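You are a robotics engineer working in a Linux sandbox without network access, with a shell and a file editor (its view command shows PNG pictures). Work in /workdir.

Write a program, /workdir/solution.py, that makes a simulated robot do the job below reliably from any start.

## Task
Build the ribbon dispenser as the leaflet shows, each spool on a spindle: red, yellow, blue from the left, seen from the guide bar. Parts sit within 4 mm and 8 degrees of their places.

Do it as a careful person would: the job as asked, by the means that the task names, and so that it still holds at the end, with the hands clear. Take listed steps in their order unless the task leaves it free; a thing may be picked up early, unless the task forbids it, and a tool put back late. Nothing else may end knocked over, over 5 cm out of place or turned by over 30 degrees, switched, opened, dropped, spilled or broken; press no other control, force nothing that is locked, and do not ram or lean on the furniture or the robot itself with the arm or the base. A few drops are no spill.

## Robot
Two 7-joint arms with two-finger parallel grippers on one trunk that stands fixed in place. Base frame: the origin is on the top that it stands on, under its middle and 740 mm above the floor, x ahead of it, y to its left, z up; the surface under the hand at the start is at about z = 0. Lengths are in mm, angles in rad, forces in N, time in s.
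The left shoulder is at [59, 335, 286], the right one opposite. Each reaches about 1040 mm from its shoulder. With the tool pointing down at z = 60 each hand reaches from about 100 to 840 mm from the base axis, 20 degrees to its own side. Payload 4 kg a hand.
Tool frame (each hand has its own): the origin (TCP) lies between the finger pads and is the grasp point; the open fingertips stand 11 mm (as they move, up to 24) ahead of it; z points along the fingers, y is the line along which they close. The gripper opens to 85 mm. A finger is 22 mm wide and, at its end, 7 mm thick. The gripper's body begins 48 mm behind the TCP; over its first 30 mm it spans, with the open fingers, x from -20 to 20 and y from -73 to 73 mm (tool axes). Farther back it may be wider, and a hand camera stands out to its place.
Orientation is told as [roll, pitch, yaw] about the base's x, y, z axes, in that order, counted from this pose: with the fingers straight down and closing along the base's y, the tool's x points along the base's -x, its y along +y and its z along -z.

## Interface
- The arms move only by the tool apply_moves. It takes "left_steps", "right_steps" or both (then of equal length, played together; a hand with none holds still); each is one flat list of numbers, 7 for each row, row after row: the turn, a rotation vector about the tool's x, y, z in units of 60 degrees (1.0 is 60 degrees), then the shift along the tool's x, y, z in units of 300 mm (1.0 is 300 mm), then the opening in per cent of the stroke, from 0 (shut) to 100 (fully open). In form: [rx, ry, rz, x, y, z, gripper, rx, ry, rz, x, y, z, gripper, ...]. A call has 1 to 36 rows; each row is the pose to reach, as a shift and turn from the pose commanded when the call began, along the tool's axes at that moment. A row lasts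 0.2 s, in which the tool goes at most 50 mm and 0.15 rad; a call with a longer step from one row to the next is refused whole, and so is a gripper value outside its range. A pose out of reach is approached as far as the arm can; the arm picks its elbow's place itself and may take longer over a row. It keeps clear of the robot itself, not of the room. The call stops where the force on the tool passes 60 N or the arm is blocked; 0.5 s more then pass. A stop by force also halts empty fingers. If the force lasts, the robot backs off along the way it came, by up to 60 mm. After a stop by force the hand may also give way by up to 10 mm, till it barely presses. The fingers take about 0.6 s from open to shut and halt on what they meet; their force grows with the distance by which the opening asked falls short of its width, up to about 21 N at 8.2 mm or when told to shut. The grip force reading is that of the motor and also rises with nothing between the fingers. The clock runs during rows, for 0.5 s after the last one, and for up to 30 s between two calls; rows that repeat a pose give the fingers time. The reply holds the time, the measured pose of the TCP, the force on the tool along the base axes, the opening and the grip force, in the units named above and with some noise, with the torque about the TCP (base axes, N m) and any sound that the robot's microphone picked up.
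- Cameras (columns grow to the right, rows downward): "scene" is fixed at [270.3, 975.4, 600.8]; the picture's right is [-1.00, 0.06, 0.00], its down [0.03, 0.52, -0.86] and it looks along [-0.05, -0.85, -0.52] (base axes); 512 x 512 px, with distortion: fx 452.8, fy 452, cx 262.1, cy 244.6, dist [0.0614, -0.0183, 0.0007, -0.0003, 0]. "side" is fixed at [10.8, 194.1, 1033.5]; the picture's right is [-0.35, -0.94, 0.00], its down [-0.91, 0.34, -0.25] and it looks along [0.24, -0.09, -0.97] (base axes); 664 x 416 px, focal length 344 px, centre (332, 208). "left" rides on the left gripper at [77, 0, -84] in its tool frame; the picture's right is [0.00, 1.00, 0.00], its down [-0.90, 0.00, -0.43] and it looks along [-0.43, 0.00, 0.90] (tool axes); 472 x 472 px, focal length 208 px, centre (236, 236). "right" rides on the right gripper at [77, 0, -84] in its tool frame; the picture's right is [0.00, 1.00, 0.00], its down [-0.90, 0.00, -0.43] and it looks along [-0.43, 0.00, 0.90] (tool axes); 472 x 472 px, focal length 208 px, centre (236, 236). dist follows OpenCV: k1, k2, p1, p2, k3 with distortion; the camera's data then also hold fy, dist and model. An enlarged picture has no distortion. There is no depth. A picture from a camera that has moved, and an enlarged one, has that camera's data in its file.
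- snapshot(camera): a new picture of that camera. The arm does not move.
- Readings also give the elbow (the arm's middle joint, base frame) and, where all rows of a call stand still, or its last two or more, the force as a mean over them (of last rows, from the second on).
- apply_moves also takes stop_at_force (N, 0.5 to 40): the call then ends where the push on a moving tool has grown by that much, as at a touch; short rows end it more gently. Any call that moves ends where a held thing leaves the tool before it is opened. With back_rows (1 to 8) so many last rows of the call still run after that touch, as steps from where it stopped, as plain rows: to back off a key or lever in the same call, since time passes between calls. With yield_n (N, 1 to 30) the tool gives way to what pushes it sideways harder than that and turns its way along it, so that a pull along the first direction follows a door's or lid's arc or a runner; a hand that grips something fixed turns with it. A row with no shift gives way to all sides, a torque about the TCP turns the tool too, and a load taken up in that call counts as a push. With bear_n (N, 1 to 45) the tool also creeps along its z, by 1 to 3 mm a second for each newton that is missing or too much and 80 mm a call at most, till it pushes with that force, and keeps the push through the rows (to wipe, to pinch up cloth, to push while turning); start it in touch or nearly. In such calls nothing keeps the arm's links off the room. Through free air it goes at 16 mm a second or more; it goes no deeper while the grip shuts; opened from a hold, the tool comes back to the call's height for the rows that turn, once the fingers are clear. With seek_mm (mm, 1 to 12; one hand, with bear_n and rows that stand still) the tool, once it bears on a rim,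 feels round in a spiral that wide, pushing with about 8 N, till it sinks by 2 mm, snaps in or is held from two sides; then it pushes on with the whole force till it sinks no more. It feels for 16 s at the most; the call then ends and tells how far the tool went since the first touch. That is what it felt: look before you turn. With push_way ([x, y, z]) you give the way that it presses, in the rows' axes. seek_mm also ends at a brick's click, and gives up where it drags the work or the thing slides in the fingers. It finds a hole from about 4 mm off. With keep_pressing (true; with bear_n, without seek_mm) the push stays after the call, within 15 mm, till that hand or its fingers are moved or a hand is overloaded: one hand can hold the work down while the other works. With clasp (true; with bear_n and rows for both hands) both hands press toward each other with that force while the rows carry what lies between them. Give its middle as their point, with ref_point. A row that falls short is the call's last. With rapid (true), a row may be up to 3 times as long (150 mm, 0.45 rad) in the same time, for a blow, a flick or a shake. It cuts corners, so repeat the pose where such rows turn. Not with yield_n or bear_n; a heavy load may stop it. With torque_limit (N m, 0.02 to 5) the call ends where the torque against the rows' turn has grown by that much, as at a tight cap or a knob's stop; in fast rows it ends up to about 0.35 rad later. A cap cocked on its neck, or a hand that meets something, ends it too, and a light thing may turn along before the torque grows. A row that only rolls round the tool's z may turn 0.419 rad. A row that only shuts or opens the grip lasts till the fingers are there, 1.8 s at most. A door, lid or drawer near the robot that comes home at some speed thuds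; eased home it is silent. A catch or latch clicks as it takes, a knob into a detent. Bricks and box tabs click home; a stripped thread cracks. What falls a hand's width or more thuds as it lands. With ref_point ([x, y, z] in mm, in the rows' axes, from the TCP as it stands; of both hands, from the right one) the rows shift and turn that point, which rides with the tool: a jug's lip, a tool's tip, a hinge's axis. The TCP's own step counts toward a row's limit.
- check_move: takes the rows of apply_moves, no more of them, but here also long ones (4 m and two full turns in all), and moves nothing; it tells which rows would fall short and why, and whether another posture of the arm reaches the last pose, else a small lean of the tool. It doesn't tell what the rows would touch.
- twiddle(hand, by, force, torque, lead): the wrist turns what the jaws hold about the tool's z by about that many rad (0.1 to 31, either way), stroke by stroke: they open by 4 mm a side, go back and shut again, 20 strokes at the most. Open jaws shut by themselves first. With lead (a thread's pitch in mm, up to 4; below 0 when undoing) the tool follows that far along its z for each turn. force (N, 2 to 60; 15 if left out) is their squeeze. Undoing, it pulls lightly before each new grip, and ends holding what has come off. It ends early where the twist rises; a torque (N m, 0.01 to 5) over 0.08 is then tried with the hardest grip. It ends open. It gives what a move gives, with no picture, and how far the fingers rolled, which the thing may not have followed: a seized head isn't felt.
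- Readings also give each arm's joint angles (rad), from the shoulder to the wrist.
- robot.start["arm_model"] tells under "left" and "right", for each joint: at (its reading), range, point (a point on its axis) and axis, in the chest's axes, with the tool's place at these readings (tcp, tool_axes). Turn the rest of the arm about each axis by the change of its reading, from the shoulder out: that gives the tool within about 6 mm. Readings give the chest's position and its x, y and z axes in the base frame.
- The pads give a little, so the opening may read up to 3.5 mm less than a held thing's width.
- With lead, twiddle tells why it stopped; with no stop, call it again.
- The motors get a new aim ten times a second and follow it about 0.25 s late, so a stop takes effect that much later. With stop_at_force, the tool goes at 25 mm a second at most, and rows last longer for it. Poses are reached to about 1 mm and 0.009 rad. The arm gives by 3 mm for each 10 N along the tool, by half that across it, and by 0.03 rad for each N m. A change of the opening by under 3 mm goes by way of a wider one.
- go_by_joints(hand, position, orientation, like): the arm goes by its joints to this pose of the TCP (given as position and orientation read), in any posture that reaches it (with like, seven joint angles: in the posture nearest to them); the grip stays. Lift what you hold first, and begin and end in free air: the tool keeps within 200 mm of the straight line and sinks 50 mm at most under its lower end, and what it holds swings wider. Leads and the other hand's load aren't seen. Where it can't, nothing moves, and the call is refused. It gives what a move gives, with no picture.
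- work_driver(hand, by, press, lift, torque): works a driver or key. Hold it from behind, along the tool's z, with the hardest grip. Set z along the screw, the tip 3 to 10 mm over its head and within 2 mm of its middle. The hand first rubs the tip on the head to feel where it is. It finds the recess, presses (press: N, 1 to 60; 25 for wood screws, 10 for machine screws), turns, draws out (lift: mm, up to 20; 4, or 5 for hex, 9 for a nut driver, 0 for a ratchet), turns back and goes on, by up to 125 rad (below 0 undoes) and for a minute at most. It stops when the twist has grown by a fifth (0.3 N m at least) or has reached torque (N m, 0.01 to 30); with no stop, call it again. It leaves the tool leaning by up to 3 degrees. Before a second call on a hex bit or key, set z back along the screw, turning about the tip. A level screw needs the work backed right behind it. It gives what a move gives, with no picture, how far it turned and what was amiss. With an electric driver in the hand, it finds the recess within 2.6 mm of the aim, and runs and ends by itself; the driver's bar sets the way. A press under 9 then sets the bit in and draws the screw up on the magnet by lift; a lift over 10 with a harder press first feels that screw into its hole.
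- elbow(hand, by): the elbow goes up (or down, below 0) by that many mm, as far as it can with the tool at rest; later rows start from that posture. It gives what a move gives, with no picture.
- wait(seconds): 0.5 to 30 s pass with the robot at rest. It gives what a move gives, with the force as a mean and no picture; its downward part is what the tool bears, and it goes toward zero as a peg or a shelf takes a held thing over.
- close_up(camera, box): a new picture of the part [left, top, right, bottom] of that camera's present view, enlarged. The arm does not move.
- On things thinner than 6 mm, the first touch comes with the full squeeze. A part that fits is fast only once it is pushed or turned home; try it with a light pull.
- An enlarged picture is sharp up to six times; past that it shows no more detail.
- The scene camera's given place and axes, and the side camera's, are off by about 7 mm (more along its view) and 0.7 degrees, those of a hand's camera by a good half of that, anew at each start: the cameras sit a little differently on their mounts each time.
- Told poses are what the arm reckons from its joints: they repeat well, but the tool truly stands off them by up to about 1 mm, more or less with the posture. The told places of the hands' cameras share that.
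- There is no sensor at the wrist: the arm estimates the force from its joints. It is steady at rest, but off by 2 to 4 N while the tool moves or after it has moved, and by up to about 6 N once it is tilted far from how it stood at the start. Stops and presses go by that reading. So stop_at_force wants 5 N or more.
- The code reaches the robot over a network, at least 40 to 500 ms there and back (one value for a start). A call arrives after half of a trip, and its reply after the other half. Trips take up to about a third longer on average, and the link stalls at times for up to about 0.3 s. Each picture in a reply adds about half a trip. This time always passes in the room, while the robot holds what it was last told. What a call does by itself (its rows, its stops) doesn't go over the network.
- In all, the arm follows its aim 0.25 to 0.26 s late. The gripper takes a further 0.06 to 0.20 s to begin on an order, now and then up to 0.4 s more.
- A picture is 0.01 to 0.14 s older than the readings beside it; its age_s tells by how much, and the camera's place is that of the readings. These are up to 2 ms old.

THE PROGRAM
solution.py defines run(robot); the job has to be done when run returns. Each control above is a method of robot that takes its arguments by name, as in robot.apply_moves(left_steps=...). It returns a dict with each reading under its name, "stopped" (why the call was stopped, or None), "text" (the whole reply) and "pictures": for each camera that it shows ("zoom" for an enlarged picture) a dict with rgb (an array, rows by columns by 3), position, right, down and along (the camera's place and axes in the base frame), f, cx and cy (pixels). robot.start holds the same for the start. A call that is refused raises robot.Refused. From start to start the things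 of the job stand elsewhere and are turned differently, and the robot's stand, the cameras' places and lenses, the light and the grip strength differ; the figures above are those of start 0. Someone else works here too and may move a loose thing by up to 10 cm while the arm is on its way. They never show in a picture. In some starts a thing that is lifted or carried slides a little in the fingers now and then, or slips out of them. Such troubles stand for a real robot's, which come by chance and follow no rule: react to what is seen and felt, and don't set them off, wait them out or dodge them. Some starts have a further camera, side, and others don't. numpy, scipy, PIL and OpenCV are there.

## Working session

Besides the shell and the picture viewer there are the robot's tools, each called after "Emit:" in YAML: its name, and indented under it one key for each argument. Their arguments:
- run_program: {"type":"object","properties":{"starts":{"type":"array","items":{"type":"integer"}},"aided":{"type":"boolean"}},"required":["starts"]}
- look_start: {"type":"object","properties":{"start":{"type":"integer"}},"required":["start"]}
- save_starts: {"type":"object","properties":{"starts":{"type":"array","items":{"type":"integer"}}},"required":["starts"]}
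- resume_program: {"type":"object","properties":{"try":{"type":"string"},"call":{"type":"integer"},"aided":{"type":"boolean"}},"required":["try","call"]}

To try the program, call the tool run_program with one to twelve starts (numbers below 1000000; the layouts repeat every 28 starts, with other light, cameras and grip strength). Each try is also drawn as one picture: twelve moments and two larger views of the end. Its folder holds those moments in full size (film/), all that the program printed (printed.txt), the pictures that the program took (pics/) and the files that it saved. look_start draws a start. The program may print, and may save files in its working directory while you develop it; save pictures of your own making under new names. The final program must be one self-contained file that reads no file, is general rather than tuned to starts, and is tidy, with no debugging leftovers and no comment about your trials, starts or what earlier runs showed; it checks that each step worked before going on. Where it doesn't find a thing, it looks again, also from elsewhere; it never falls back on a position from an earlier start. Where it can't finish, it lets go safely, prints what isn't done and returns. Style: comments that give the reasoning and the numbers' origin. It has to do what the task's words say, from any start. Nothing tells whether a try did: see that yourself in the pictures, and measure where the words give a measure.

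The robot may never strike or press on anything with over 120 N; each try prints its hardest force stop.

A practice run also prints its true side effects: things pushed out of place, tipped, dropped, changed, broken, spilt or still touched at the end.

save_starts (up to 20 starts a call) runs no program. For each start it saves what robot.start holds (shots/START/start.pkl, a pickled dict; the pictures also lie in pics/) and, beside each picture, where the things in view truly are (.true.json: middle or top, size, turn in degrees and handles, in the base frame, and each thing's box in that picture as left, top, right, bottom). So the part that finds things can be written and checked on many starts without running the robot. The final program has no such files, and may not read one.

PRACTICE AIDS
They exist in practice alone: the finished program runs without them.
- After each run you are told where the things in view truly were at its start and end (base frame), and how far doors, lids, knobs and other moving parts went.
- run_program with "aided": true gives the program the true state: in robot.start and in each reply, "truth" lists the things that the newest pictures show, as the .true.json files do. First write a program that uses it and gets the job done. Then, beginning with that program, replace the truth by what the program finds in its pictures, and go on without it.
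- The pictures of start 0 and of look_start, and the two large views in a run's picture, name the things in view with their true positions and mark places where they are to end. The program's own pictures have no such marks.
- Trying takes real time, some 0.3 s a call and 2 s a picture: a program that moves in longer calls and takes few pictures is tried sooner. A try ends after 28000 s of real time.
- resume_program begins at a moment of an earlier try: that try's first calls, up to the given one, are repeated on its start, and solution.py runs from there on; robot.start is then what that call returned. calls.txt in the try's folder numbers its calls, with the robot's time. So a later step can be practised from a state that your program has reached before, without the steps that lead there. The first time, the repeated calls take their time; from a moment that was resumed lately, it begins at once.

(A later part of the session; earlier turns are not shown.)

```bash
cd /workdir; cat src/60_work.py
```

```text
# ----------------------------------------------------------------------------------------------
# Getting about, and knowing where things are.
# ----------------------------------------------------------------------------------------------

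WRIST_TURNS = (-2.1, 0.0, 2.1)      # three views all round, clear of the last joint's ends
MIDDLE = np.array([330.0, 0.0, 0.0])            # where both hands work well
LOOKOUTS = [np.array([x, y, 0.0]) for x in (150, 480) for y in (-480, -160, 160, 480)]
ON_TABLE = (4, 4, 0.3, 0.002, 0.002, 0.06)      # doubts about a thing that stands on the table
ANYHOW = (5, 5, 3, 0.1, 0.1, 0.15)
GOOD_SUPPORT = 0.65     # a right fit has 0.8 or more, a wrong one seldom over 0.55

# What is on the table at the start: name, shape, how many, and the height of its origin.
STOCK = [*((f"{colour} spool", shape, 1, SPOOL_SEAT_Z) for colour, shape in SPOOLS.items()),
         ("spool rest", SPOOL_REST, 1, 0), ("spindle rest", SPINDLE_REST, 1, 0),
         ("bar", BAR, 1, 10), ("cheek", CHEEK, 4, 0)]
REST_SEATS = {SPOOL_REST: [shift(0, y, SPOOL_SEAT_Z) for y in SPOOL_SEATS],
              SPINDLE_REST: [shift(0, y, SPINDLE_SEAT_Z) for y in SPINDLE_SEATS]}


def carries(carrier, part):
    """Whether the part is a spindle in this spool, or lies on this base or rest."""
    x, y, z = apply(inverse(carrier.pose), part.middle)
    if carrier.shape in SPOOLS.values():
        return part.shape is SPINDLE and abs(x) < 25 and np.hypot(y, z) < 4
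    half = carrier.shape.corners.max(0)
    return carrier.shape.core in CARRIERS and part.shape in STANCES and abs(x) < half[0] and abs(y) < half[1]


class Workplace:
    def __init__(self, robot):
        self.hands = left, right = Hand(robot, "left"), Hand(robot, "right")
        left.other, right.other = right, left
        self.scene, self.views, self.base = Scene(), [], None
        self.first_views = []       # from the survey: they tell where the table is bare
        self.missing = []           # things that have to be looked for, with their last poses
        _JOB[0] = self  #dev

    def named(self, name):
        return [thing for thing in self.scene.things if thing.name == name]

    def others(self, *things):
        return [other for other in self.scene.things if other not in things]

    def holder(self):
        return next((hand for hand in self.hands if hand.load is not None), None)

    def put_in(self, thing):
        self.scene.things += thing.family()

    def take_out(self, thing):
        self.scene.things = self.others(*thing.family())
        for other in self.scene.things + [hand.load for hand in self.hands if hand.load is not None]:
            other.riders = [rider for rider in other.riders if rider is not thing]

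    def sort_riders(self):
        """A spindle rides with its spool rather than with what the spool lies on."""
        free = list(self.scene.things)
        for carrier in sorted(self.scene.things, key=lambda thing: thing.shape.radius):
            carrier.riders = [part for part in free if carries(carrier, part)]
            free = [part for part in free if part not in carrier.riders]

    def lose(self, thing):
        """Strike the thing off the scene. Returns the Trouble to raise."""
        self.take_out(thing)
        self.missing.append(thing)
        return Trouble(f"the {thing.name} is not where it should be")

    # ---- moving ----

    def step(self, hand, goal, what, **options):
        if why := hand.move(goal, **options):
            raise Trouble(f"{what}: {why}")

    def swing(self, hand, posture):
        why = hand.swing(posture)
        note("leg", hand.side, posture, np.abs(hand.posture - posture).max(), why)
        if why:
            raise Trouble(f"the {hand.side} arm on its way: {why}")

    def withdraw(self, hand):
        while hand.way_out:
            self.step(hand, hand.way_out[-1], "drawing back", step=20)
            hand.way_out.pop()

    def travel(self, hand, posture):
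        for leg in self.scene.route(hand, posture):
            self.swing(hand, leg)

    def go(self, hand, posture):
        """Only one hand works at a time; the other waits high beside its column."""
        other = hand.other
        if not other.parked():
            self.travel(other, np.r_[other.park[:6], other.posture[6].clip(-2.1, 2.1)])
        self.travel(hand, posture)

    def choose_parks(self):
        """Each hand waits 650 mm up, over the other's wrist, and to its own side if no wall is there."""
        for hand in self.hands:
            outward = np.sign(hand.arm.shoulder[1]) * hand.arm.signs[0]
            for degrees in (45, 25, 0, 70, -20, -40):
                hand.park = np.array([outward * degrees * DEG, -0.1, 0, 0.82, 0, 1.95, 0])
                sweep = np.array([np.r_[hand.park[:6], wrist] for wrist in np.linspace(-2.1, 2.1, 7)])
                if self.scene.room(hand, sweep, outline(STROKE), 20, np.zeros(7)) > 0:
                    break
            note("park", hand.side, degrees)

    # ---- looking ----

    def look_round(self, hand, close=None):
        """Take whole views with the wrist turned all round. Returns enlarged ones of `close`."""
        if hand.load is None and hand.opening < STROKE:
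            hand.grip(STROKE)
        enlarged, posture = [], hand.posture
        for wrist in WRIST_TURNS[::-1 if posture[6] > 0 else 1]:
            if abs(wrist - hand.posture[6]) > 0.2:
                self.swing(hand, np.r_[posture[:6], wrist])
            self.views.append(hand.look())
            if close is not None:
                enlarged.append(hand.look(close.bounds(15)))
        return enlarged

    def viewpoint(self, hand, point, height):
        """The posture nearest over the point in which the hand can look round, or None."""
        offsets = np.mgrid[-400:401:40, -400:401:40].reshape(2, -1).T
        for offset in sorted(offsets, key=np.linalg.norm):
            away = point[:2] + offset - hand.arm.shoulder[:2]
            if NEAREST < np.linalg.norm(away) < FARTHEST:
                posture = hand.hanging_posture(np.linalg.norm(away), height, np.arctan2(away[1], away[0]))
                sweep = np.array([np.r_[posture[:6], wrist] for wrist in np.linspace(-2.1, 2.1, 9)])
                if hand.arm.within(posture) and self.scene.room(
                        hand, sweep, outline(STROKE, hand.load), 25, hand.other.park) > 10:
                    return np.r_[posture[:6], np.copysign(2.1, hand.posture[6])]
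        return None

    def look_down_on(self, point, height=260, close=None, hands=None):
        """Look round over the point with the hand that gets nearest; a load is never parked."""
        options = []
        for hand in hands or ([self.holder()] if self.holder() else self.hands):
            posture = self.viewpoint(hand, point, max(height, self.scene.clutter + 65))
            if posture is not None:
                miss = np.linalg.norm((hand.arm.tools(posture[None])[0, :3, 3] - point)[:2])
                options.append((miss + 40 * hand.parked(), hand, posture))
        for _, hand, posture in sorted(options, key=lambda option: option[0]):
            try:
                self.go(hand, posture)
                return self.look_round(hand, close)
            except Trouble:     # other places will do as well
                if hand.dropped():
                    raise
        return []

    def lookouts(self, near):
        """Yields at once, and then after each further look from a place ever farther from `near`."""
        for point in [None, *sorted(LOOKOUTS, key=lambda point: np.linalg.norm(point - near))]:
            if point is not None:
                self.look_down_on(point)
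            if self.views:
                yield

    def add(self, name, shape, height=0, least_support=0.72):
        """Find one more thing of this shape that stands as it does at the start."""
        for _ in self.lookouts(MIDDLE):
            for fit in find(shape, [shift(z=height)], self.views, self.scene.things):
                if fit.support > least_support:
                    note("find", name, np.r_[fit.pose[:3, 3], heading(fit.pose) / DEG], sorted([f[:3] for f in FINDS], key=lambda f: -f[0] - f[1])[:3]); FINDS.clear()  #dev
                    self.scene.things.append(Thing(name, shape, fit.pose))
                    return self.scene.things[-1]
            note("nofind", name, sorted([f[:3] for f in FINDS], key=lambda f: -f[0] - f[1])[:3]); FINDS.clear()  #dev
        raise Hopeless(f"the {name} is nowhere to be seen")

    def survey(self):
        # Nothing is known yet, so the hands first only rise over the leaflet's height and turn.
        for hand in self.hands:
            self.step(hand, shift(z=max(0.0, 330 - hand.aim[2, 3])) @ hand.aim, "rising")
            self.look_round(hand)
        self.scene.fence_in(self.views, self.hands)
        self.choose_parks()
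        # Till the cameras are calibrated their pictures disagree by some mm, so less support will do.
        leaflet = self.add("leaflet", LEAFLET, 0, 0.45)
        self.scene.clutter = CLUTTER_HEIGHT
        self.scene.fence_in(self.views, self.hands)
        self.base = self.add("base", BASE, 0, 0.55)
        for hand in self.hands:
            enlarged = self.look_down_on(self.base.middle, 220, self.base, [hand])
            whole = [view for view in self.views if view.hand is hand]
            hand.calibrate(whole, self.base, 14)
            hand.calibrate(whole + enlarged, self.base, 2)      # these need a close first guess
        for view in self.views:
            view.camera = view.tool @ view.hand.mount
        self.take_out(leaflet)
        fits = find(LEAFLET, [np.eye(4)], self.views, self.scene.things, [leaflet.pose])
        leaflet.pose = max(fits, key=lambda fit: fit.support).pose if fits else leaflet.pose
        note("leaflet", np.r_[leaflet.pose[:3, 3], heading(leaflet.pose) / DEG], sorted([f[:3] for f in FINDS], key=lambda f: -f[1])[:3]); FINDS.clear()  #dev
        self.put_in(leaflet)
        for name, shape, count, height in STOCK:
            for _ in range(count):
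                self.add(name, shape, height)
        # The spindles are too small to find from afar; each is seen from close before it is taken.
        for seat in REST_SEATS[SPINDLE_REST]:
            self.put_in(Thing("spindle", SPINDLE, self.named("spindle rest")[0].pose @ seat))
        self.scene.fence_in(self.views, self.hands)
        self.first_views = list(self.views)

    def bare(self, points):
        """Whether the survey saw the table at all these points: gift boxes stand about too."""
        seen = np.zeros(len(points), bool)
        for view in self.first_views:
            pixels, shown = view.open_at(points)
            columns, rows = pixels[shown].round().astype(int).T
            seen[shown] |= hue_names(view)[rows, columns] == "table"
        return seen.all()

    # ---- finding again what has fallen or was moved ----

    def rest_seats(self, thing):
        """The free seats on the rest that is made for this thing."""
        rest = SPINDLE_REST if thing.shape is SPINDLE else SPOOL_REST if thing.shape in ROUND else None
        return [other.pose @ seat for other in self.scene.things if other.shape is rest
                for seat in REST_SEATS[rest] if all(
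                    np.linalg.norm((other.pose @ seat)[:3, 3] - part.middle) > 20 for part in other.riders)]

    def hiding_places(self, thing):
        """Poses, off the bare table, in which the thing may well be found."""
        return self.rest_seats(thing) + [thing.pose]

    def fit_anyhow(self, shape, point, enlarged):
        """The best fit of a part that leans or lies on something near the point, in the last views."""
        whole, things = self.views[-len(WRIST_TURNS):], self.scene.things
        fits = [fit_edges(shape, pose, whole, ANYHOW, things) for pose in leaning_poses(shape, point, whole, things)]
        fits = [fit_edges(shape, fit.pose, enlarged, ANYHOW, things, np.diag([2, 2, 4, 0, 0, 0])[:3])
                for fit in sorted(fits, key=lambda fit: -fit.support)[:8]]
        note("anyhow", np.array([fit.support for fit in fits]), fits[0].count)
        return max(fits, key=lambda fit: fit.support if self.has_room(shape, fit.pose) else 0)

    def has_room(self, shape, pose):
        """Whether a part could be there. Only a spindle can be inside something: its spool."""
        points = apply(pose, shape.sparse_filling)
        solid = [thing for thing in self.scene.things
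                 if not (thing.shape in ROUND and carries(thing, Thing("part", shape, pose)))]
        return points[:, 2].min() > -2 and all(thing.distance(points, 1).min() > -3 for thing in solid)

    def verify(self, thing, pose):
        """Look at the pose from close, from three sides. If the thing is there, it is put there."""
        shape = thing.shape
        enlarged = self.look_down_on(apply(pose, shape.middle), 220, Thing(thing.name, shape, pose))
        fit = fit_edges(shape, pose, enlarged, ON_TABLE, self.scene.things,
                        slide_twists(6, min(0.2, 6 / shape.radius)))
        note("verify", thing.name, round(fit.support, 2), fit.count, fit.pose[:3, 3], twist_between(pose, fit.pose) * (1, 1, 1, 1e3, 1e3, 1e3))
        if shape in STANCES and enlarged and fit.support < 0.85:
            free = self.fit_anyhow(shape, apply(pose, shape.middle), enlarged)
            note("verify free", round(free.support, 2), free.count, free.pose[:3, 3], free.pose[2, :3])
            fit = free if free.support > fit.support + 0.04 else fit
        if fit.support < GOOD_SUPPORT or fit.count < 60 or (shape in STANCES and not self.has_room(shape, fit.pose)):
            return False
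        if shape not in STANCES and fit.pose[:3, 0] @ thing.pose[:3, 0] < 0:
            return self.verify(thing, fit.pose @ turn(z=np.pi))     # the same, but for what it carries
        thing.move_to(fit.pose)
        return True

    def locate(self, thing):
        """Look for the thing, first near its last place. Returns whether it was found."""
        tried, stances = [], STANCES.get(thing.shape, [np.eye(4)])
        for _ in self.lookouts(thing.middle):
            fits = find(thing.shape, stances, self.views, self.scene.things,
                        self.hiding_places(thing), self.scene.fence)
            note("locate", thing.name, [(f[:3], f[3][:3, 3].round().tolist()) for f in sorted(FINDS, key=lambda f: -f[0] - f[1])[:4]]); FINDS.clear()  #dev
            for pose in [fit.pose for fit in fits[:4]] + [thing.pose]:
                if not any(looks_alike(thing.shape, pose, before, 8) for before in tried):
                    tried.append(pose)
                    if self.verify(thing, pose):
                        return True
        return False

    def review(self, near):
        """What stood near this point and no longer shows there is missing too."""
        for thing in sorted(self.scene.things, key=lambda thing: -thing.shape.radius):
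            if thing in self.scene.things and thing.shape not in (LEAFLET, SPINDLE) and (
                    np.linalg.norm((thing.middle - near)[:2]) < 250):
                fit = fit_edges(thing.shape, thing.pose, self.views, ON_TABLE, self.others(thing),
                                slide_twists(3, 3 / thing.shape.radius))
                note("review", thing.name, round(fit.support, 2), fit.count)
                if fit.count > 50 and fit.support < 0.55:
                    self.lose(thing)

    def look_again(self, near):
        self.views = []
        self.look_down_on(near)
        self.review(near)
        while self.missing:
            thing = max(self.missing, key=lambda thing: thing.shape.radius)
            if not self.locate(thing) and thing.shape not in REST_SEATS:
                raise Hopeless(f"the {thing.name} is nowhere to be seen")
            self.missing.remove(thing)
            self.put_in(thing)

    # ---- measuring from close ----

    def measure(self, hand, thing, doubt=ON_TABLE, reach=5.0, view=None):
        """Fit the thing to a close picture. Returns whether it is there."""
        view = view or hand.look(thing.bounds(reach))
        fit = fit_edges(thing.shape, thing.pose, [view], doubt, self.others(thing),
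                        slide_twists(reach, min(0.15, reach / thing.shape.radius)))
        note("measure", thing.name, round(fit.support, 2), fit.count, twist_between(thing.pose, fit.pose) * (1, 1, 1, 1e3, 1e3, 1e3))
        if fit.support < GOOD_SUPPORT or fit.count < 25:
            return False
        thing.move_to(fit.pose)
        return True

    def sight(self, hand, thing, doubt=ON_TABLE):
        """Measure the thing, which must be about where the plan took it to be."""
        before = thing.pose
        if not self.measure(hand, thing, doubt):
            raise self.lose(thing)
        if apart(before, thing.pose)[0] > 6:
            raise Trouble(f"the {thing.name} has moved")

    def measure_load(self, hand, known):
        """Fit the load to a picture. It may have slid or turned between the pads, but not across them.

        It counts as unmoved unless the picture speaks against that: a half hidden load would fit
        many poses. Returns whether it was recognised.
        """
        held = hand.held()[0]
        x, y, z = hand.pose[:3, :3].T
        lever = held.pose[:3, 3] - apply(hand.pose, (0, 0, tip_ahead(hand.width) - 10))
        along_x, along_y, along_z = (np.r_[axis, 0, 0, 0] for axis in (x, y, z))
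        about_x, about_y, about_z = (np.r_[np.cross(axis, lever), axis] for axis in (x, y, z))
        doubt = np.array([3 * along_x, 0.7 * along_y, 3 * along_z, 0.01 * about_x, 0.08 * about_y, 0.01 * about_z])

        def searched(pose):
            return fit_edges(held.shape, pose, [view], doubt, self.scene.things,
                             [5 * along_x, 5 * along_z, 0.14 * about_y, along_y])

        view = hand.look(held.bounds(5), at_load=True)
        unmoved = fit_edges(held.shape, held.pose, [view], doubt * (0.05 if known else 0.3), self.scene.things)
        fit = searched(held.pose)
        note("load free", held.name, round(unmoved.support, 2), round(fit.support, 2), fit.count, twist_between(hand.load.pose, inverse(hand.pose) @ fit.pose) * (1, 1, 1, 1e3, 1e3, 1e3))
        fit = unmoved if unmoved.support > fit.support - 0.08 else fit
        if fit.support < 0.78:      # it has slid far: downward, and swinging about the pads
            view = hand.look(held.bounds(25), at_load=True)
            swung = [shift(*pivot) @ turn(*angle * y) @ shift(*-pivot) @ held.pose
                     for pivot in [held.pose[:3, 3] - lever] for angle in (0, 0.25, -0.25, 0.5, -0.5)]
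            fits = [searched(shift(z=-sunk) @ pose) for pose in swung for sunk in (0, 8, 16, 24)]
            fit = max(fits, key=lambda fit: fit.support * fit.count / (fit.count + 20))
        note("load", held.name, round(fit.support, 2), fit.count, twist_between(hand.load.pose, inverse(hand.pose) @ fit.pose) * (1, 1, 1, 1e3, 1e3, 1e3))
        if fit.support < GOOD_SUPPORT or fit.count < 25:
            return False
        hand.load.move_to(inverse(hand.pose) @ fit.pose)
        return True

    def stick_out(self, hand, spool):
        """How far along the spool's axis its spindle is off the middle, as seen from one end."""
        pose = shift(z=-BORE_PLAY) @ spool.pose
        x, y, z = pose[:3, :3].T
        doubt = np.array([np.r_[2 * x, 0, 0, 0], np.r_[0.3 * y, 0, 0, 0], np.r_[0.3 * z, 0, 0, 0],
                          *(np.r_[0, 0, 0, 0.005 * axis] for axis in (x, y, z))])
        end = np.sign((inverse(pose) @ hand.pose @ hand.mount)[0, 3])
        view = hand.look(Thing("spindle", SPINDLE, pose @ shift(14 * end)).bounds(10), at_load=True)
        others = [thing for thing in self.scene.things if thing.shape is not SPINDLE] + [spool]
        # Which of its edges are hidden in the bore depends on the answer, so it takes many starts.
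        fits = [fit_edges(SPINDLE, pose @ shift(start * end), [view], doubt, others, doubt[:1])
                for start in range(-3, 22, 3)]
        fit = max(fits, key=lambda fit: fit.support * fit.count / (fit.count + 15))
        note("stick", round(fit.support, 2), fit.count, (inverse(spool.pose) @ fit.pose)[0, 3], [round(float(f.support), 2) for f in fits])
        if fit.support < 0.72 or fit.count < 25:
            return -9 * end     # sunk in at this end, it may stick out at the hidden one
        return (inverse(spool.pose) @ fit.pose)[0, 3]
```

```bash
cd /workdir; cat src/05_dev.py src/10_geom.py src/20_shapes.py
```

```text
import collections
WHY=collections.deque(maxlen=2000); NOTES=[]; FINDS=[]; VERBOSE=[False]
def note(*a):
    import numpy as np
    f=lambda x: np.array2string(np.asarray(x,float),precision=2,suppress_small=True,max_line_width=200) if isinstance(x,(np.ndarray,float,np.floating)) else str(x)
    line=' '.join(f(x) for x in a)
    try: line='[%d] '%len(_REC[0].log)+line
    except Exception: pass
    NOTES.append(line)
    if VERBOSE[0]: print(line)
def note_find(score,fit): FINDS.append((round(float(score),2),round(float(fit.support),2),fit.count,fit.pose))
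import collections
import contextlib
import copy
import functools
import itertools

import cv2
import numpy as np
from scipy.ndimage import gaussian_filter1d, maximum_filter, maximum_filter1d
from scipy.optimize import least_squares, linear_sum_assignment
from scipy.sparse.csgraph import dijkstra
from scipy.spatial import ConvexHull, cKDTree
from scipy.spatial.distance import cdist
from scipy.spatial.transform import Rotation

# ----------------------------------------------------------------------------------------------
# Rigid poses: 4 x 4 matrices, lengths in mm.
# ----------------------------------------------------------------------------------------------

DEG = np.pi / 180
UP = np.array([0.0, 0.0, 1.0])


def frame(rotation=None, origin=(0, 0, 0)):
    pose = np.eye(4)
    if rotation is not None:
        pose[:3, :3] = rotation
    pose[:3, 3] = origin
    return pose


def shift(x=0.0, y=0.0, z=0.0):
    return frame(None, (x, y, z))


def turn(x=0.0, y=0.0, z=0.0):
    """The pose that turns by this rotation vector."""
    return frame(cv2.Rodrigues(np.array([x, y, z], float))[0])


def inverse(pose):
    return frame(pose[:3, :3].T, -pose[:3, :3].T @ pose[:3, 3])


def apply(pose, points):
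    return np.asarray(points, float) @ pose[:3, :3].T + pose[:3, 3]


def rotation_vector(rotation):
    return Rotation.from_matrix(rotation[:3, :3]).as_rotvec()


def nudged(pose, twist):
    """The pose shifted by twist[:3] and turned about its own origin by twist[3:], in outer axes."""
    return frame(turn(*twist[3:])[:3, :3] @ pose[:3, :3], pose[:3, 3] + twist[:3])


def twist_between(start, end):
    """The twist with which nudged() takes start to end."""
    return np.r_[end[:3, 3] - start[:3, 3], rotation_vector(end[:3, :3] @ start[:3, :3].T)]


def apart(a, b):
    """Distance (mm) and angle (rad) between two poses."""
    twist = twist_between(a, b)
    return np.linalg.norm(twist[:3]), np.linalg.norm(twist[3:])


def unit(vector):
    return vector / np.maximum(np.linalg.norm(vector, axis=-1, keepdims=True), 1e-9)


def thinned(points, cell):
    """One point out of each cube of this size."""
    return points[np.unique(np.floor(points / cell), axis=0, return_index=True)[1]]


def heading(pose):
    return np.arctan2(pose[1, 0], pose[0, 0])


def on_table(x, y, yaw, z=0.0):
    return shift(x, y, z) @ turn(z=yaw)


# ----------------------------------------------------------------------------------------------
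# The things. Sizes were measured on enlarged pictures of the parts. Every part's x axis runs
# along the dispenser, y from the guide bar to the back and z up, so that in the finished
# dispenser all parts have the axes of the base.
# ----------------------------------------------------------------------------------------------

SLOT_X = (-72.0, -24.0, 24.0, 72.0)     # slots are 14.5 x 84.5 for cheeks of 14 x 84
SLOT_FLOOR, BASE_TOP = 10.0, 22.0
BAY_X = {"red": -48.0, "yellow": 0.0, "blue": 48.0}     # left to right, seen from the bar (-y)
AXLE_Y, AXLE_Z = 12.0, 68.0             # a spindle lying on the floors of the cheeks' pockets
BORE_PLAY = 0.5                         # a spool's bore is 13 wide, a spindle 12
BAR_Y, BAR_Z = -31.0, 52.0              # the bar's middle, on the floors of the front notches
SPOOL_SEATS, SPOOL_SEAT_Z = (-88.0, 0.0, 88.0), 38.0
SPINDLE_SEATS, SPINDLE_SEAT_Z = (-45.0, 0.0, 45.0), 20.0


def box_corners(low, high):
    return np.array(list(itertools.product(*zip(low, high))), float)


class Shape:
    """Convex solids (what hides and collides) and edges (what shows in a picture)."""

    def __init__(self, colour=None):
        self.colour, self.core = colour, self       # the core is the part of it that has this colour
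        self.pieces, self.tints, self.solids, self.corners = [], [], [], np.zeros((0, 3))
        self.lines, self.rings, self.drums = [], [], []

    def solid(self, corners, tint=None):
        corners = np.array(corners, float)
        self.pieces.append(corners)
        self.tints.append(tint or self.colour)
        self.solids.append(np.unique(ConvexHull(corners).equations.round(5), axis=0))
        self.corners = np.vstack([self.corners, corners])

    def path(self, points, closed=True):
        points = np.array(points, float)
        self.lines += list(zip(points, np.roll(points, -1, 0)))[:None if closed else -1]

    def block(self, low, high):
        self.solid(box_corners(low, high))

    def box(self, low, high):
        self.block(low, high)
        pairs = itertools.combinations(box_corners(low, high), 2)
        self.lines += [(a, b) for a, b in pairs if (a != b).sum() == 1]

    def slab(self, x0, x1, profile, tint=None):
        self.solid([(x, y, z) for x in (x0, x1) for y, z in profile], tint)

    def drum(self, radius, x0, x1, outline=True, tint=None):
        angle = np.arange(20) * np.pi / 10
        self.slab(x0, x1, radius * np.c_[np.cos(angle), np.sin(angle)], tint)
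        if outline:
            self.drums.append((radius, x0, x1))

    def joined(self, others):
        """This shape with the solids and straight edges of others, as (shape, pose), added."""
        whole = Shape(self.colour)
        whole.core = self.core
        for shape, pose in [(self, np.eye(4)), *others]:
            for corners, tint in zip(shape.pieces, shape.tints):
                whole.solid(apply(pose, corners), tint)
            whole.lines += [tuple(apply(pose, line)) for line in shape.lines]
        return whole

    def middle(self):
        return (self.corners.min(0) + self.corners.max(0)) / 2

    def middle_of(self, pose):
        return pose @ shift(*self.middle)

    def radius(self):
        return np.linalg.norm(self.corners - self.middle, axis=1).max()

    def filling(self):
        """Points spread evenly through the inside, its outer skin included."""
        low, high = self.corners.min(0) + 0.3, self.corners.max(0) - 0.3
        step = max(3.0, self.radius / 12)
        axes = [np.linspace(a, b, int((b - a) / step) + 2) for a, b in zip(low, high)]
        points = np.stack(np.meshgrid(*axes), -1).reshape(-1, 3)
        return points[self.distance(points) < 0]

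    def sparse_filling(self):
        return np.vstack([thinned(self.filling, 8), thinned(self.corners, 8)])

    def distance(self, points, most=np.inf):
        """Signed distance, up to `most`; beside a corner it comes out too small, which is the safe side."""
        result = np.full(points.shape[:-1], float(most))
        near = np.all(np.abs(points - self.middle) < self.corners.max(0) - self.middle + most, axis=-1)
        if near.any():
            close = points[near].T
            result[near] = np.min([(s[:, :3] @ close + s[:, 3:]).max(0) for s in self.solids], axis=0)
        return result

    def hides(self, points, eye, inset=0.3):
        """Which of the points a solid hides from the eye. The inset spares the shape's own skin."""
        hidden = np.zeros(len(points), bool)
        for planes in self.solids:
            rate = (eye - points) @ planes[:, :3].T
            rate[np.abs(rate) < 1e-9] = 1e-9
            cross = -(points @ planes[:, :3].T + planes[:, 3] + inset) / rate
            hidden |= np.where(rate < 0, cross, 0).max(1) < np.where(rate > 0, cross, 1).min(1)
        return hidden

    def edge_points(self, eye, step):
        """Points and directions along the edges and, for this eye, the outlines of round parts."""
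        lines = list(self.lines)
        for radius, x0, x1 in self.drums:
            toward = np.arctan2(eye[2], eye[1])
            half = np.arccos(min(1.0, radius / (np.hypot(eye[1], eye[2]) + 1e-9)))
            for angle in (toward - half, toward + half):
                y, z = radius * np.cos(angle), radius * np.sin(angle)
                lines.append((np.array([x0, y, z]), np.array([x1, y, z])))
        starts, ends = np.array(lines).transpose(1, 0, 2)
        counts = np.maximum(1, np.linalg.norm(ends - starts, axis=1) / step).astype(int)
        which = np.repeat(np.arange(len(lines)), counts)
        share = np.concatenate([np.arange(1, n + 1) / (n + 1) for n in counts])
        points = [starts[which] + (ends - starts)[which] * share[:, None]]
        along = [unit(ends - starts)[which]]
        for radius, x in self.rings:
            angle = np.linspace(0, 2 * np.pi, max(8, int(2 * np.pi * radius / step)), endpoint=False)
            points.append(np.c_[0 * angle + x, radius * np.cos(angle), radius * np.sin(angle)])
            along.append(np.c_[0 * angle, -np.sin(angle), np.cos(angle)])
        return np.vstack(points), np.vstack(along)


def base_shape():
    shape = Shape("walnut")
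    for z, side in itertools.product((0, BASE_TOP), (-1, 1)):   # the rounded corners are left out
        shape.path([(-89, side * 56, z), (89, side * 56, z)], False)
        shape.path([(side * 96, -49, z), (side * 96, 49, z)], False)
    for x, z in itertools.product(SLOT_X, (SLOT_FLOOR, BASE_TOP)):
        shape.path([(x + a * 7.25, b * 42.25, z) for a, b in ((-1, -1), (1, -1), (1, 1), (-1, 1))])
    shape.block((-96, -56, 0), (96, 56, SLOT_FLOOR))
    shape.block((-96, -56, 0), (96, -42.25, BASE_TOP))
    shape.block((-96, 42.25, 0), (96, 56, BASE_TOP))
    for x0, x1 in zip(np.r_[-96, np.add(SLOT_X, 7.25)], np.r_[np.add(SLOT_X, -7.25), 96]):
        shape.block((x0, -56, 0), (x1, 56, BASE_TOP))
    return shape


def cheek_shape():
    """Origin under the middle of the foot. A 3.2 mm rib parts the two spindle pockets."""
    shape = Shape("white")
    back = [(42, 0), (42, 60), (32, 74)]
    pocket = [(21.4, 74), (18.4, 68), (18.4, 52), (5.6, 52), (5.6, 68), (2.6, 74)]
    slope = [(-8, 74), (-21, 46)]
    notch = [(-25.1, 46), (-26.6, 43.5), (-26.6, 32), (-35.4, 32), (-35.4, 43.5), (-36.9, 46)]
    front = [(-42, 46), (-42, 0)]
    for y, z in back + slope + notch + front:
        shape.path([(-7, y, z), (7, y, z)], False)
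    for side in (-1, 1):
        shape.path([(side * 7, y, z) for y, z in back + pocket + slope + notch + front])
        shape.path([(side * 1.6, y, z) for y, z in pocket])
        for y, z in pocket:
            shape.path([(side * 1.6, y, z), (side * 7, y, z)], False)
    shape.block((-7, -42, 0), (7, 42, 32))
    shape.block((-7, -18, 0), (7, 42, 52))
    shape.block((-1.6, -8, 0), (1.6, 32, 74))
    shape.slab(-7, 7, [(-35.4, 0)] + notch[4:] + front)
    shape.slab(-7, 7, [(-26.6, 0), (0, 0), (0, 46)] + notch[:2])
    shape.slab(-7, 7, [(-21, 0), (5.6, 0)] + pocket[4:] + slope)
    shape.slab(-7, 7, [(18.4, 0)] + back + pocket[:2])
    return shape


def spool_shape(colour):
    shape = Shape(colour)
    shape.drum(26.5, -12.5, 12.5)
    for side in (-1, 1):
        shape.drum(28, side * 12.5, side * 15, tint="white")
        shape.rings += [(28, side * 12.5), (26.5, side * 12.5)]
        shape.rings += [(radius, side * 15) for radius in (28, 23, 11, 6.75)]
    return shape


def spindle_shape():
    shape = Shape("steel")
    shape.drum(6, -20, 20)
    shape.drum(4.5, -21.5, 21.5, outline=False)
    shape.rings += [(6, -20), (6, 20), (4.5, -21.5), (4.5, 21.5)]
    return shape


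def bar_shape():
    shape = Shape("brass")
    shape.box((-80.4, -3.8, -9.9), (80.4, 3.8, 9.9))
    shape.box((-87, -8.8, -9.9), (-80.4, 8.8, 9.9))
    shape.box((80.4, -8.8, -9.9), (87, 8.8, 9.9))
    return shape


def rest_shape(half_size, seats, rail_y, top):
    """A board with two 5 mm rails across it for each seat; x is along the seated part's axis."""
    shape = Shape("beech")
    x, y, z = half_size
    shape.box((-x, -y, 0), (x, y, z))
    for seat, side in itertools.product(seats, (-1, 1)):
        shape.box((-x, seat + side * rail_y - 2.5, z), (x, seat + side * rail_y + 2.5, top))
    return shape


def leaflet_shape():
    """The leaning board, facing -y, with the wedge that its prop fills."""
    shape = Shape("print")
    shape.path([(-210, -96, 4), (210, -96, 4), (210, 69, 265), (-210, 69, 265)])
    shape.slab(-210, 210, [(-96, 0), (-96, 4), (69, 265), (72, 263), (97, 0)])
    return shape


def mast_shape():
    """The trunk's mast between the arms, in the base frame: foot, bracket and leaning pole."""
    shape = Shape()
    angle = np.arange(12) * np.pi / 6
    ring = np.c_[np.cos(angle), np.sin(angle), 0 * angle]
    shape.solid(np.vstack([48 * ring, 48 * ring + 55 * UP, 36 * ring + 88 * UP]))
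    shape.block((-140, -24, 80), (73, 24, 114))
    shape.solid(np.vstack([24 * ring + (-17, 0, 95), 24 * ring + (-190, 0, 1000)]))
    return shape


BASE, CHEEK, SPINDLE, BAR = base_shape(), cheek_shape(), spindle_shape(), bar_shape()
SPOOLS = {colour: spool_shape(colour) for colour in BAY_X}
SPOOL_REST = rest_shape((35, 120, 10), SPOOL_SEATS, 20.5, 15)
SPINDLE_REST = rest_shape((13, 65, 14), SPINDLE_SEATS, 9.5, 19)
LEAFLET = leaflet_shape()
ROUND = (SPINDLE, *SPOOLS.values())
CARRIERS = (BASE, SPOOL_REST, SPINDLE_REST)


def resting(shape, **rotation):
    """The shape after this turn, on the table, with its middle over the origin."""
    pose = turn(**rotation) @ shift(*-shape.middle)
    return shift(z=-apply(pose, shape.corners)[:, 2].min()) @ pose


# How a part can rest on the bare table. The first is the way it is wanted; from each of the
# others one pick and place, with the hand leaning, leads to an earlier one.
STANCES = {
    CHEEK: [np.eye(4), *(resting(CHEEK, **{axis: side * np.pi / 2}) for axis in "xy" for side in (-1, 1))],
    BAR: [resting(BAR), resting(BAR, y=np.pi / 2), resting(BAR, x=np.pi / 2)],
    **{shape: [resting(shape), resting(shape, y=np.pi / 2)] for shape in ROUND},
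}


def levelled(pose):
    """A round part's pose, rolled about its axis until its z points up as far as it can."""
    return pose @ turn(x=np.arctan2(-pose[2, 1], pose[2, 2]))


def looks_alike(shape, pose, other, tolerance):
    """Whether the shape fills the same space at both poses, to this many mm."""
    return shape.distance(apply(inverse(other) @ pose, shape.corners)).max() < tolerance


class Thing:
    def __init__(self, name, shape, pose):
        self.name, self.shape, self.pose = name, shape, pose
        self.riders = []        # things that lie on it or in it

    def family(self):
        return [self, *(thing for rider in self.riders for thing in rider.family())]

    def move_to(self, pose):
        for rider in self.riders:
            rider.move_to(pose @ inverse(self.pose) @ rider.pose)
        self.pose = pose

    @property
    def middle(self):
        return apply(self.pose, self.shape.middle)

    def bounds(self, spare=0.0):
        """The corners of a box round it."""
        corners = self.shape.corners
        return apply(self.pose, box_corners(corners.min(0) - spare, corners.max(0) + spare))

    def distance(self, points, most=np.inf):
        return self.shape.distance(apply(inverse(self.pose), points), most)

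    def hides(self, points, eye, inset=0.3):
        back = inverse(self.pose)
        return self.shape.hides(apply(back, points), apply(back, eye), inset)


MAST = Thing("mast", mast_shape(), np.eye(4))


# ----------------------------------------------------------------------------------------------
# The hand, in its tool frame, measured on pictures taken by the other hand.
# ----------------------------------------------------------------------------------------------

STROKE = 85.0
PAD_HALF_WIDTH = 11.0


def tip_ahead(width):
    """How far the fingertips stand ahead of the TCP: they swing on 57 mm links."""
    return 11.0 + np.sqrt(57.0 ** 2 - (width / 2 - 5.0) ** 2) - np.sqrt(57.0 ** 2 - 37.5 ** 2)


@functools.lru_cache(maxsize=None)
def hand_shape(width):
    """The fingers at this opening and the palm. The camera and the wrist are balls of the arm."""
    shape = Shape()
    gap, tip = width / 2, tip_ahead(width)
    elbow = 68.5 + 5.5 * np.sin(width / STROKE * 2.2)       # the outer link's upper joint
    for side in (-1, 1):
        def link(half, profile):
            shape.slab(-half, half, [(side * y, z) for y, z in profile])
        link(PAD_HALF_WIDTH, itertools.product((gap, gap + 7), (tip, tip - 38)))
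        link(8, [(gap + 7, tip - 6), (gap + 12, tip - 6), (gap + 14, tip - 11),
                 (gap + 14, tip - 40), (gap + 7, tip - 40)])
        link(15, [(gap + 1, tip - 38), (gap + 14, tip - 37), (gap + 28, tip - 41),
                  (gap + 36, tip - 46), (gap + 30, tip - 57), (gap + 1, tip - 50)])
        link(15, [(gap + 36, tip - 46), (gap + 22, tip - 54), (elbow - 14, -88),
                  (elbow, -80), (elbow, -66)])
        link(19.5, [(gap + 1, tip - 52), (gap + 14, tip - 52), (19, -88), (6, -82)])
    shape.solid([(x * side, y * end, z) for side in (-1, 1) for end in (-1, 1)
                 for x, y, z in ((7, 18, -48), (19.5, 24, -54), (19.5, 40, -72), (19.5, 40, -100))])
    return shape


@functools.lru_cache(maxsize=None)
def hand_points(width):
    """Points on the hand: close together on the fingers' ends, sparse farther back."""
    gap, tip = width / 2, tip_ahead(width)
    points = [hand_shape(width).corners, hand_shape(width).filling]
    for side in (-1, 1):
        for half, y0, y1, lowest in ((PAD_HALF_WIDTH, 0, 7, 0), (8, 7, 14, 9)):
            grid = np.meshgrid(np.linspace(-half, half, 6), side * (gap + np.linspace(y0, y1, 3)),
                               tip - np.linspace(lowest, 38, 10))
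            points.append(np.stack(grid, -1).reshape(-1, 3))
    return np.vstack(points)



@functools.lru_cache(maxsize=None)
def sparse_hand_points(width):
    return thinned(hand_points(width), 14)
```

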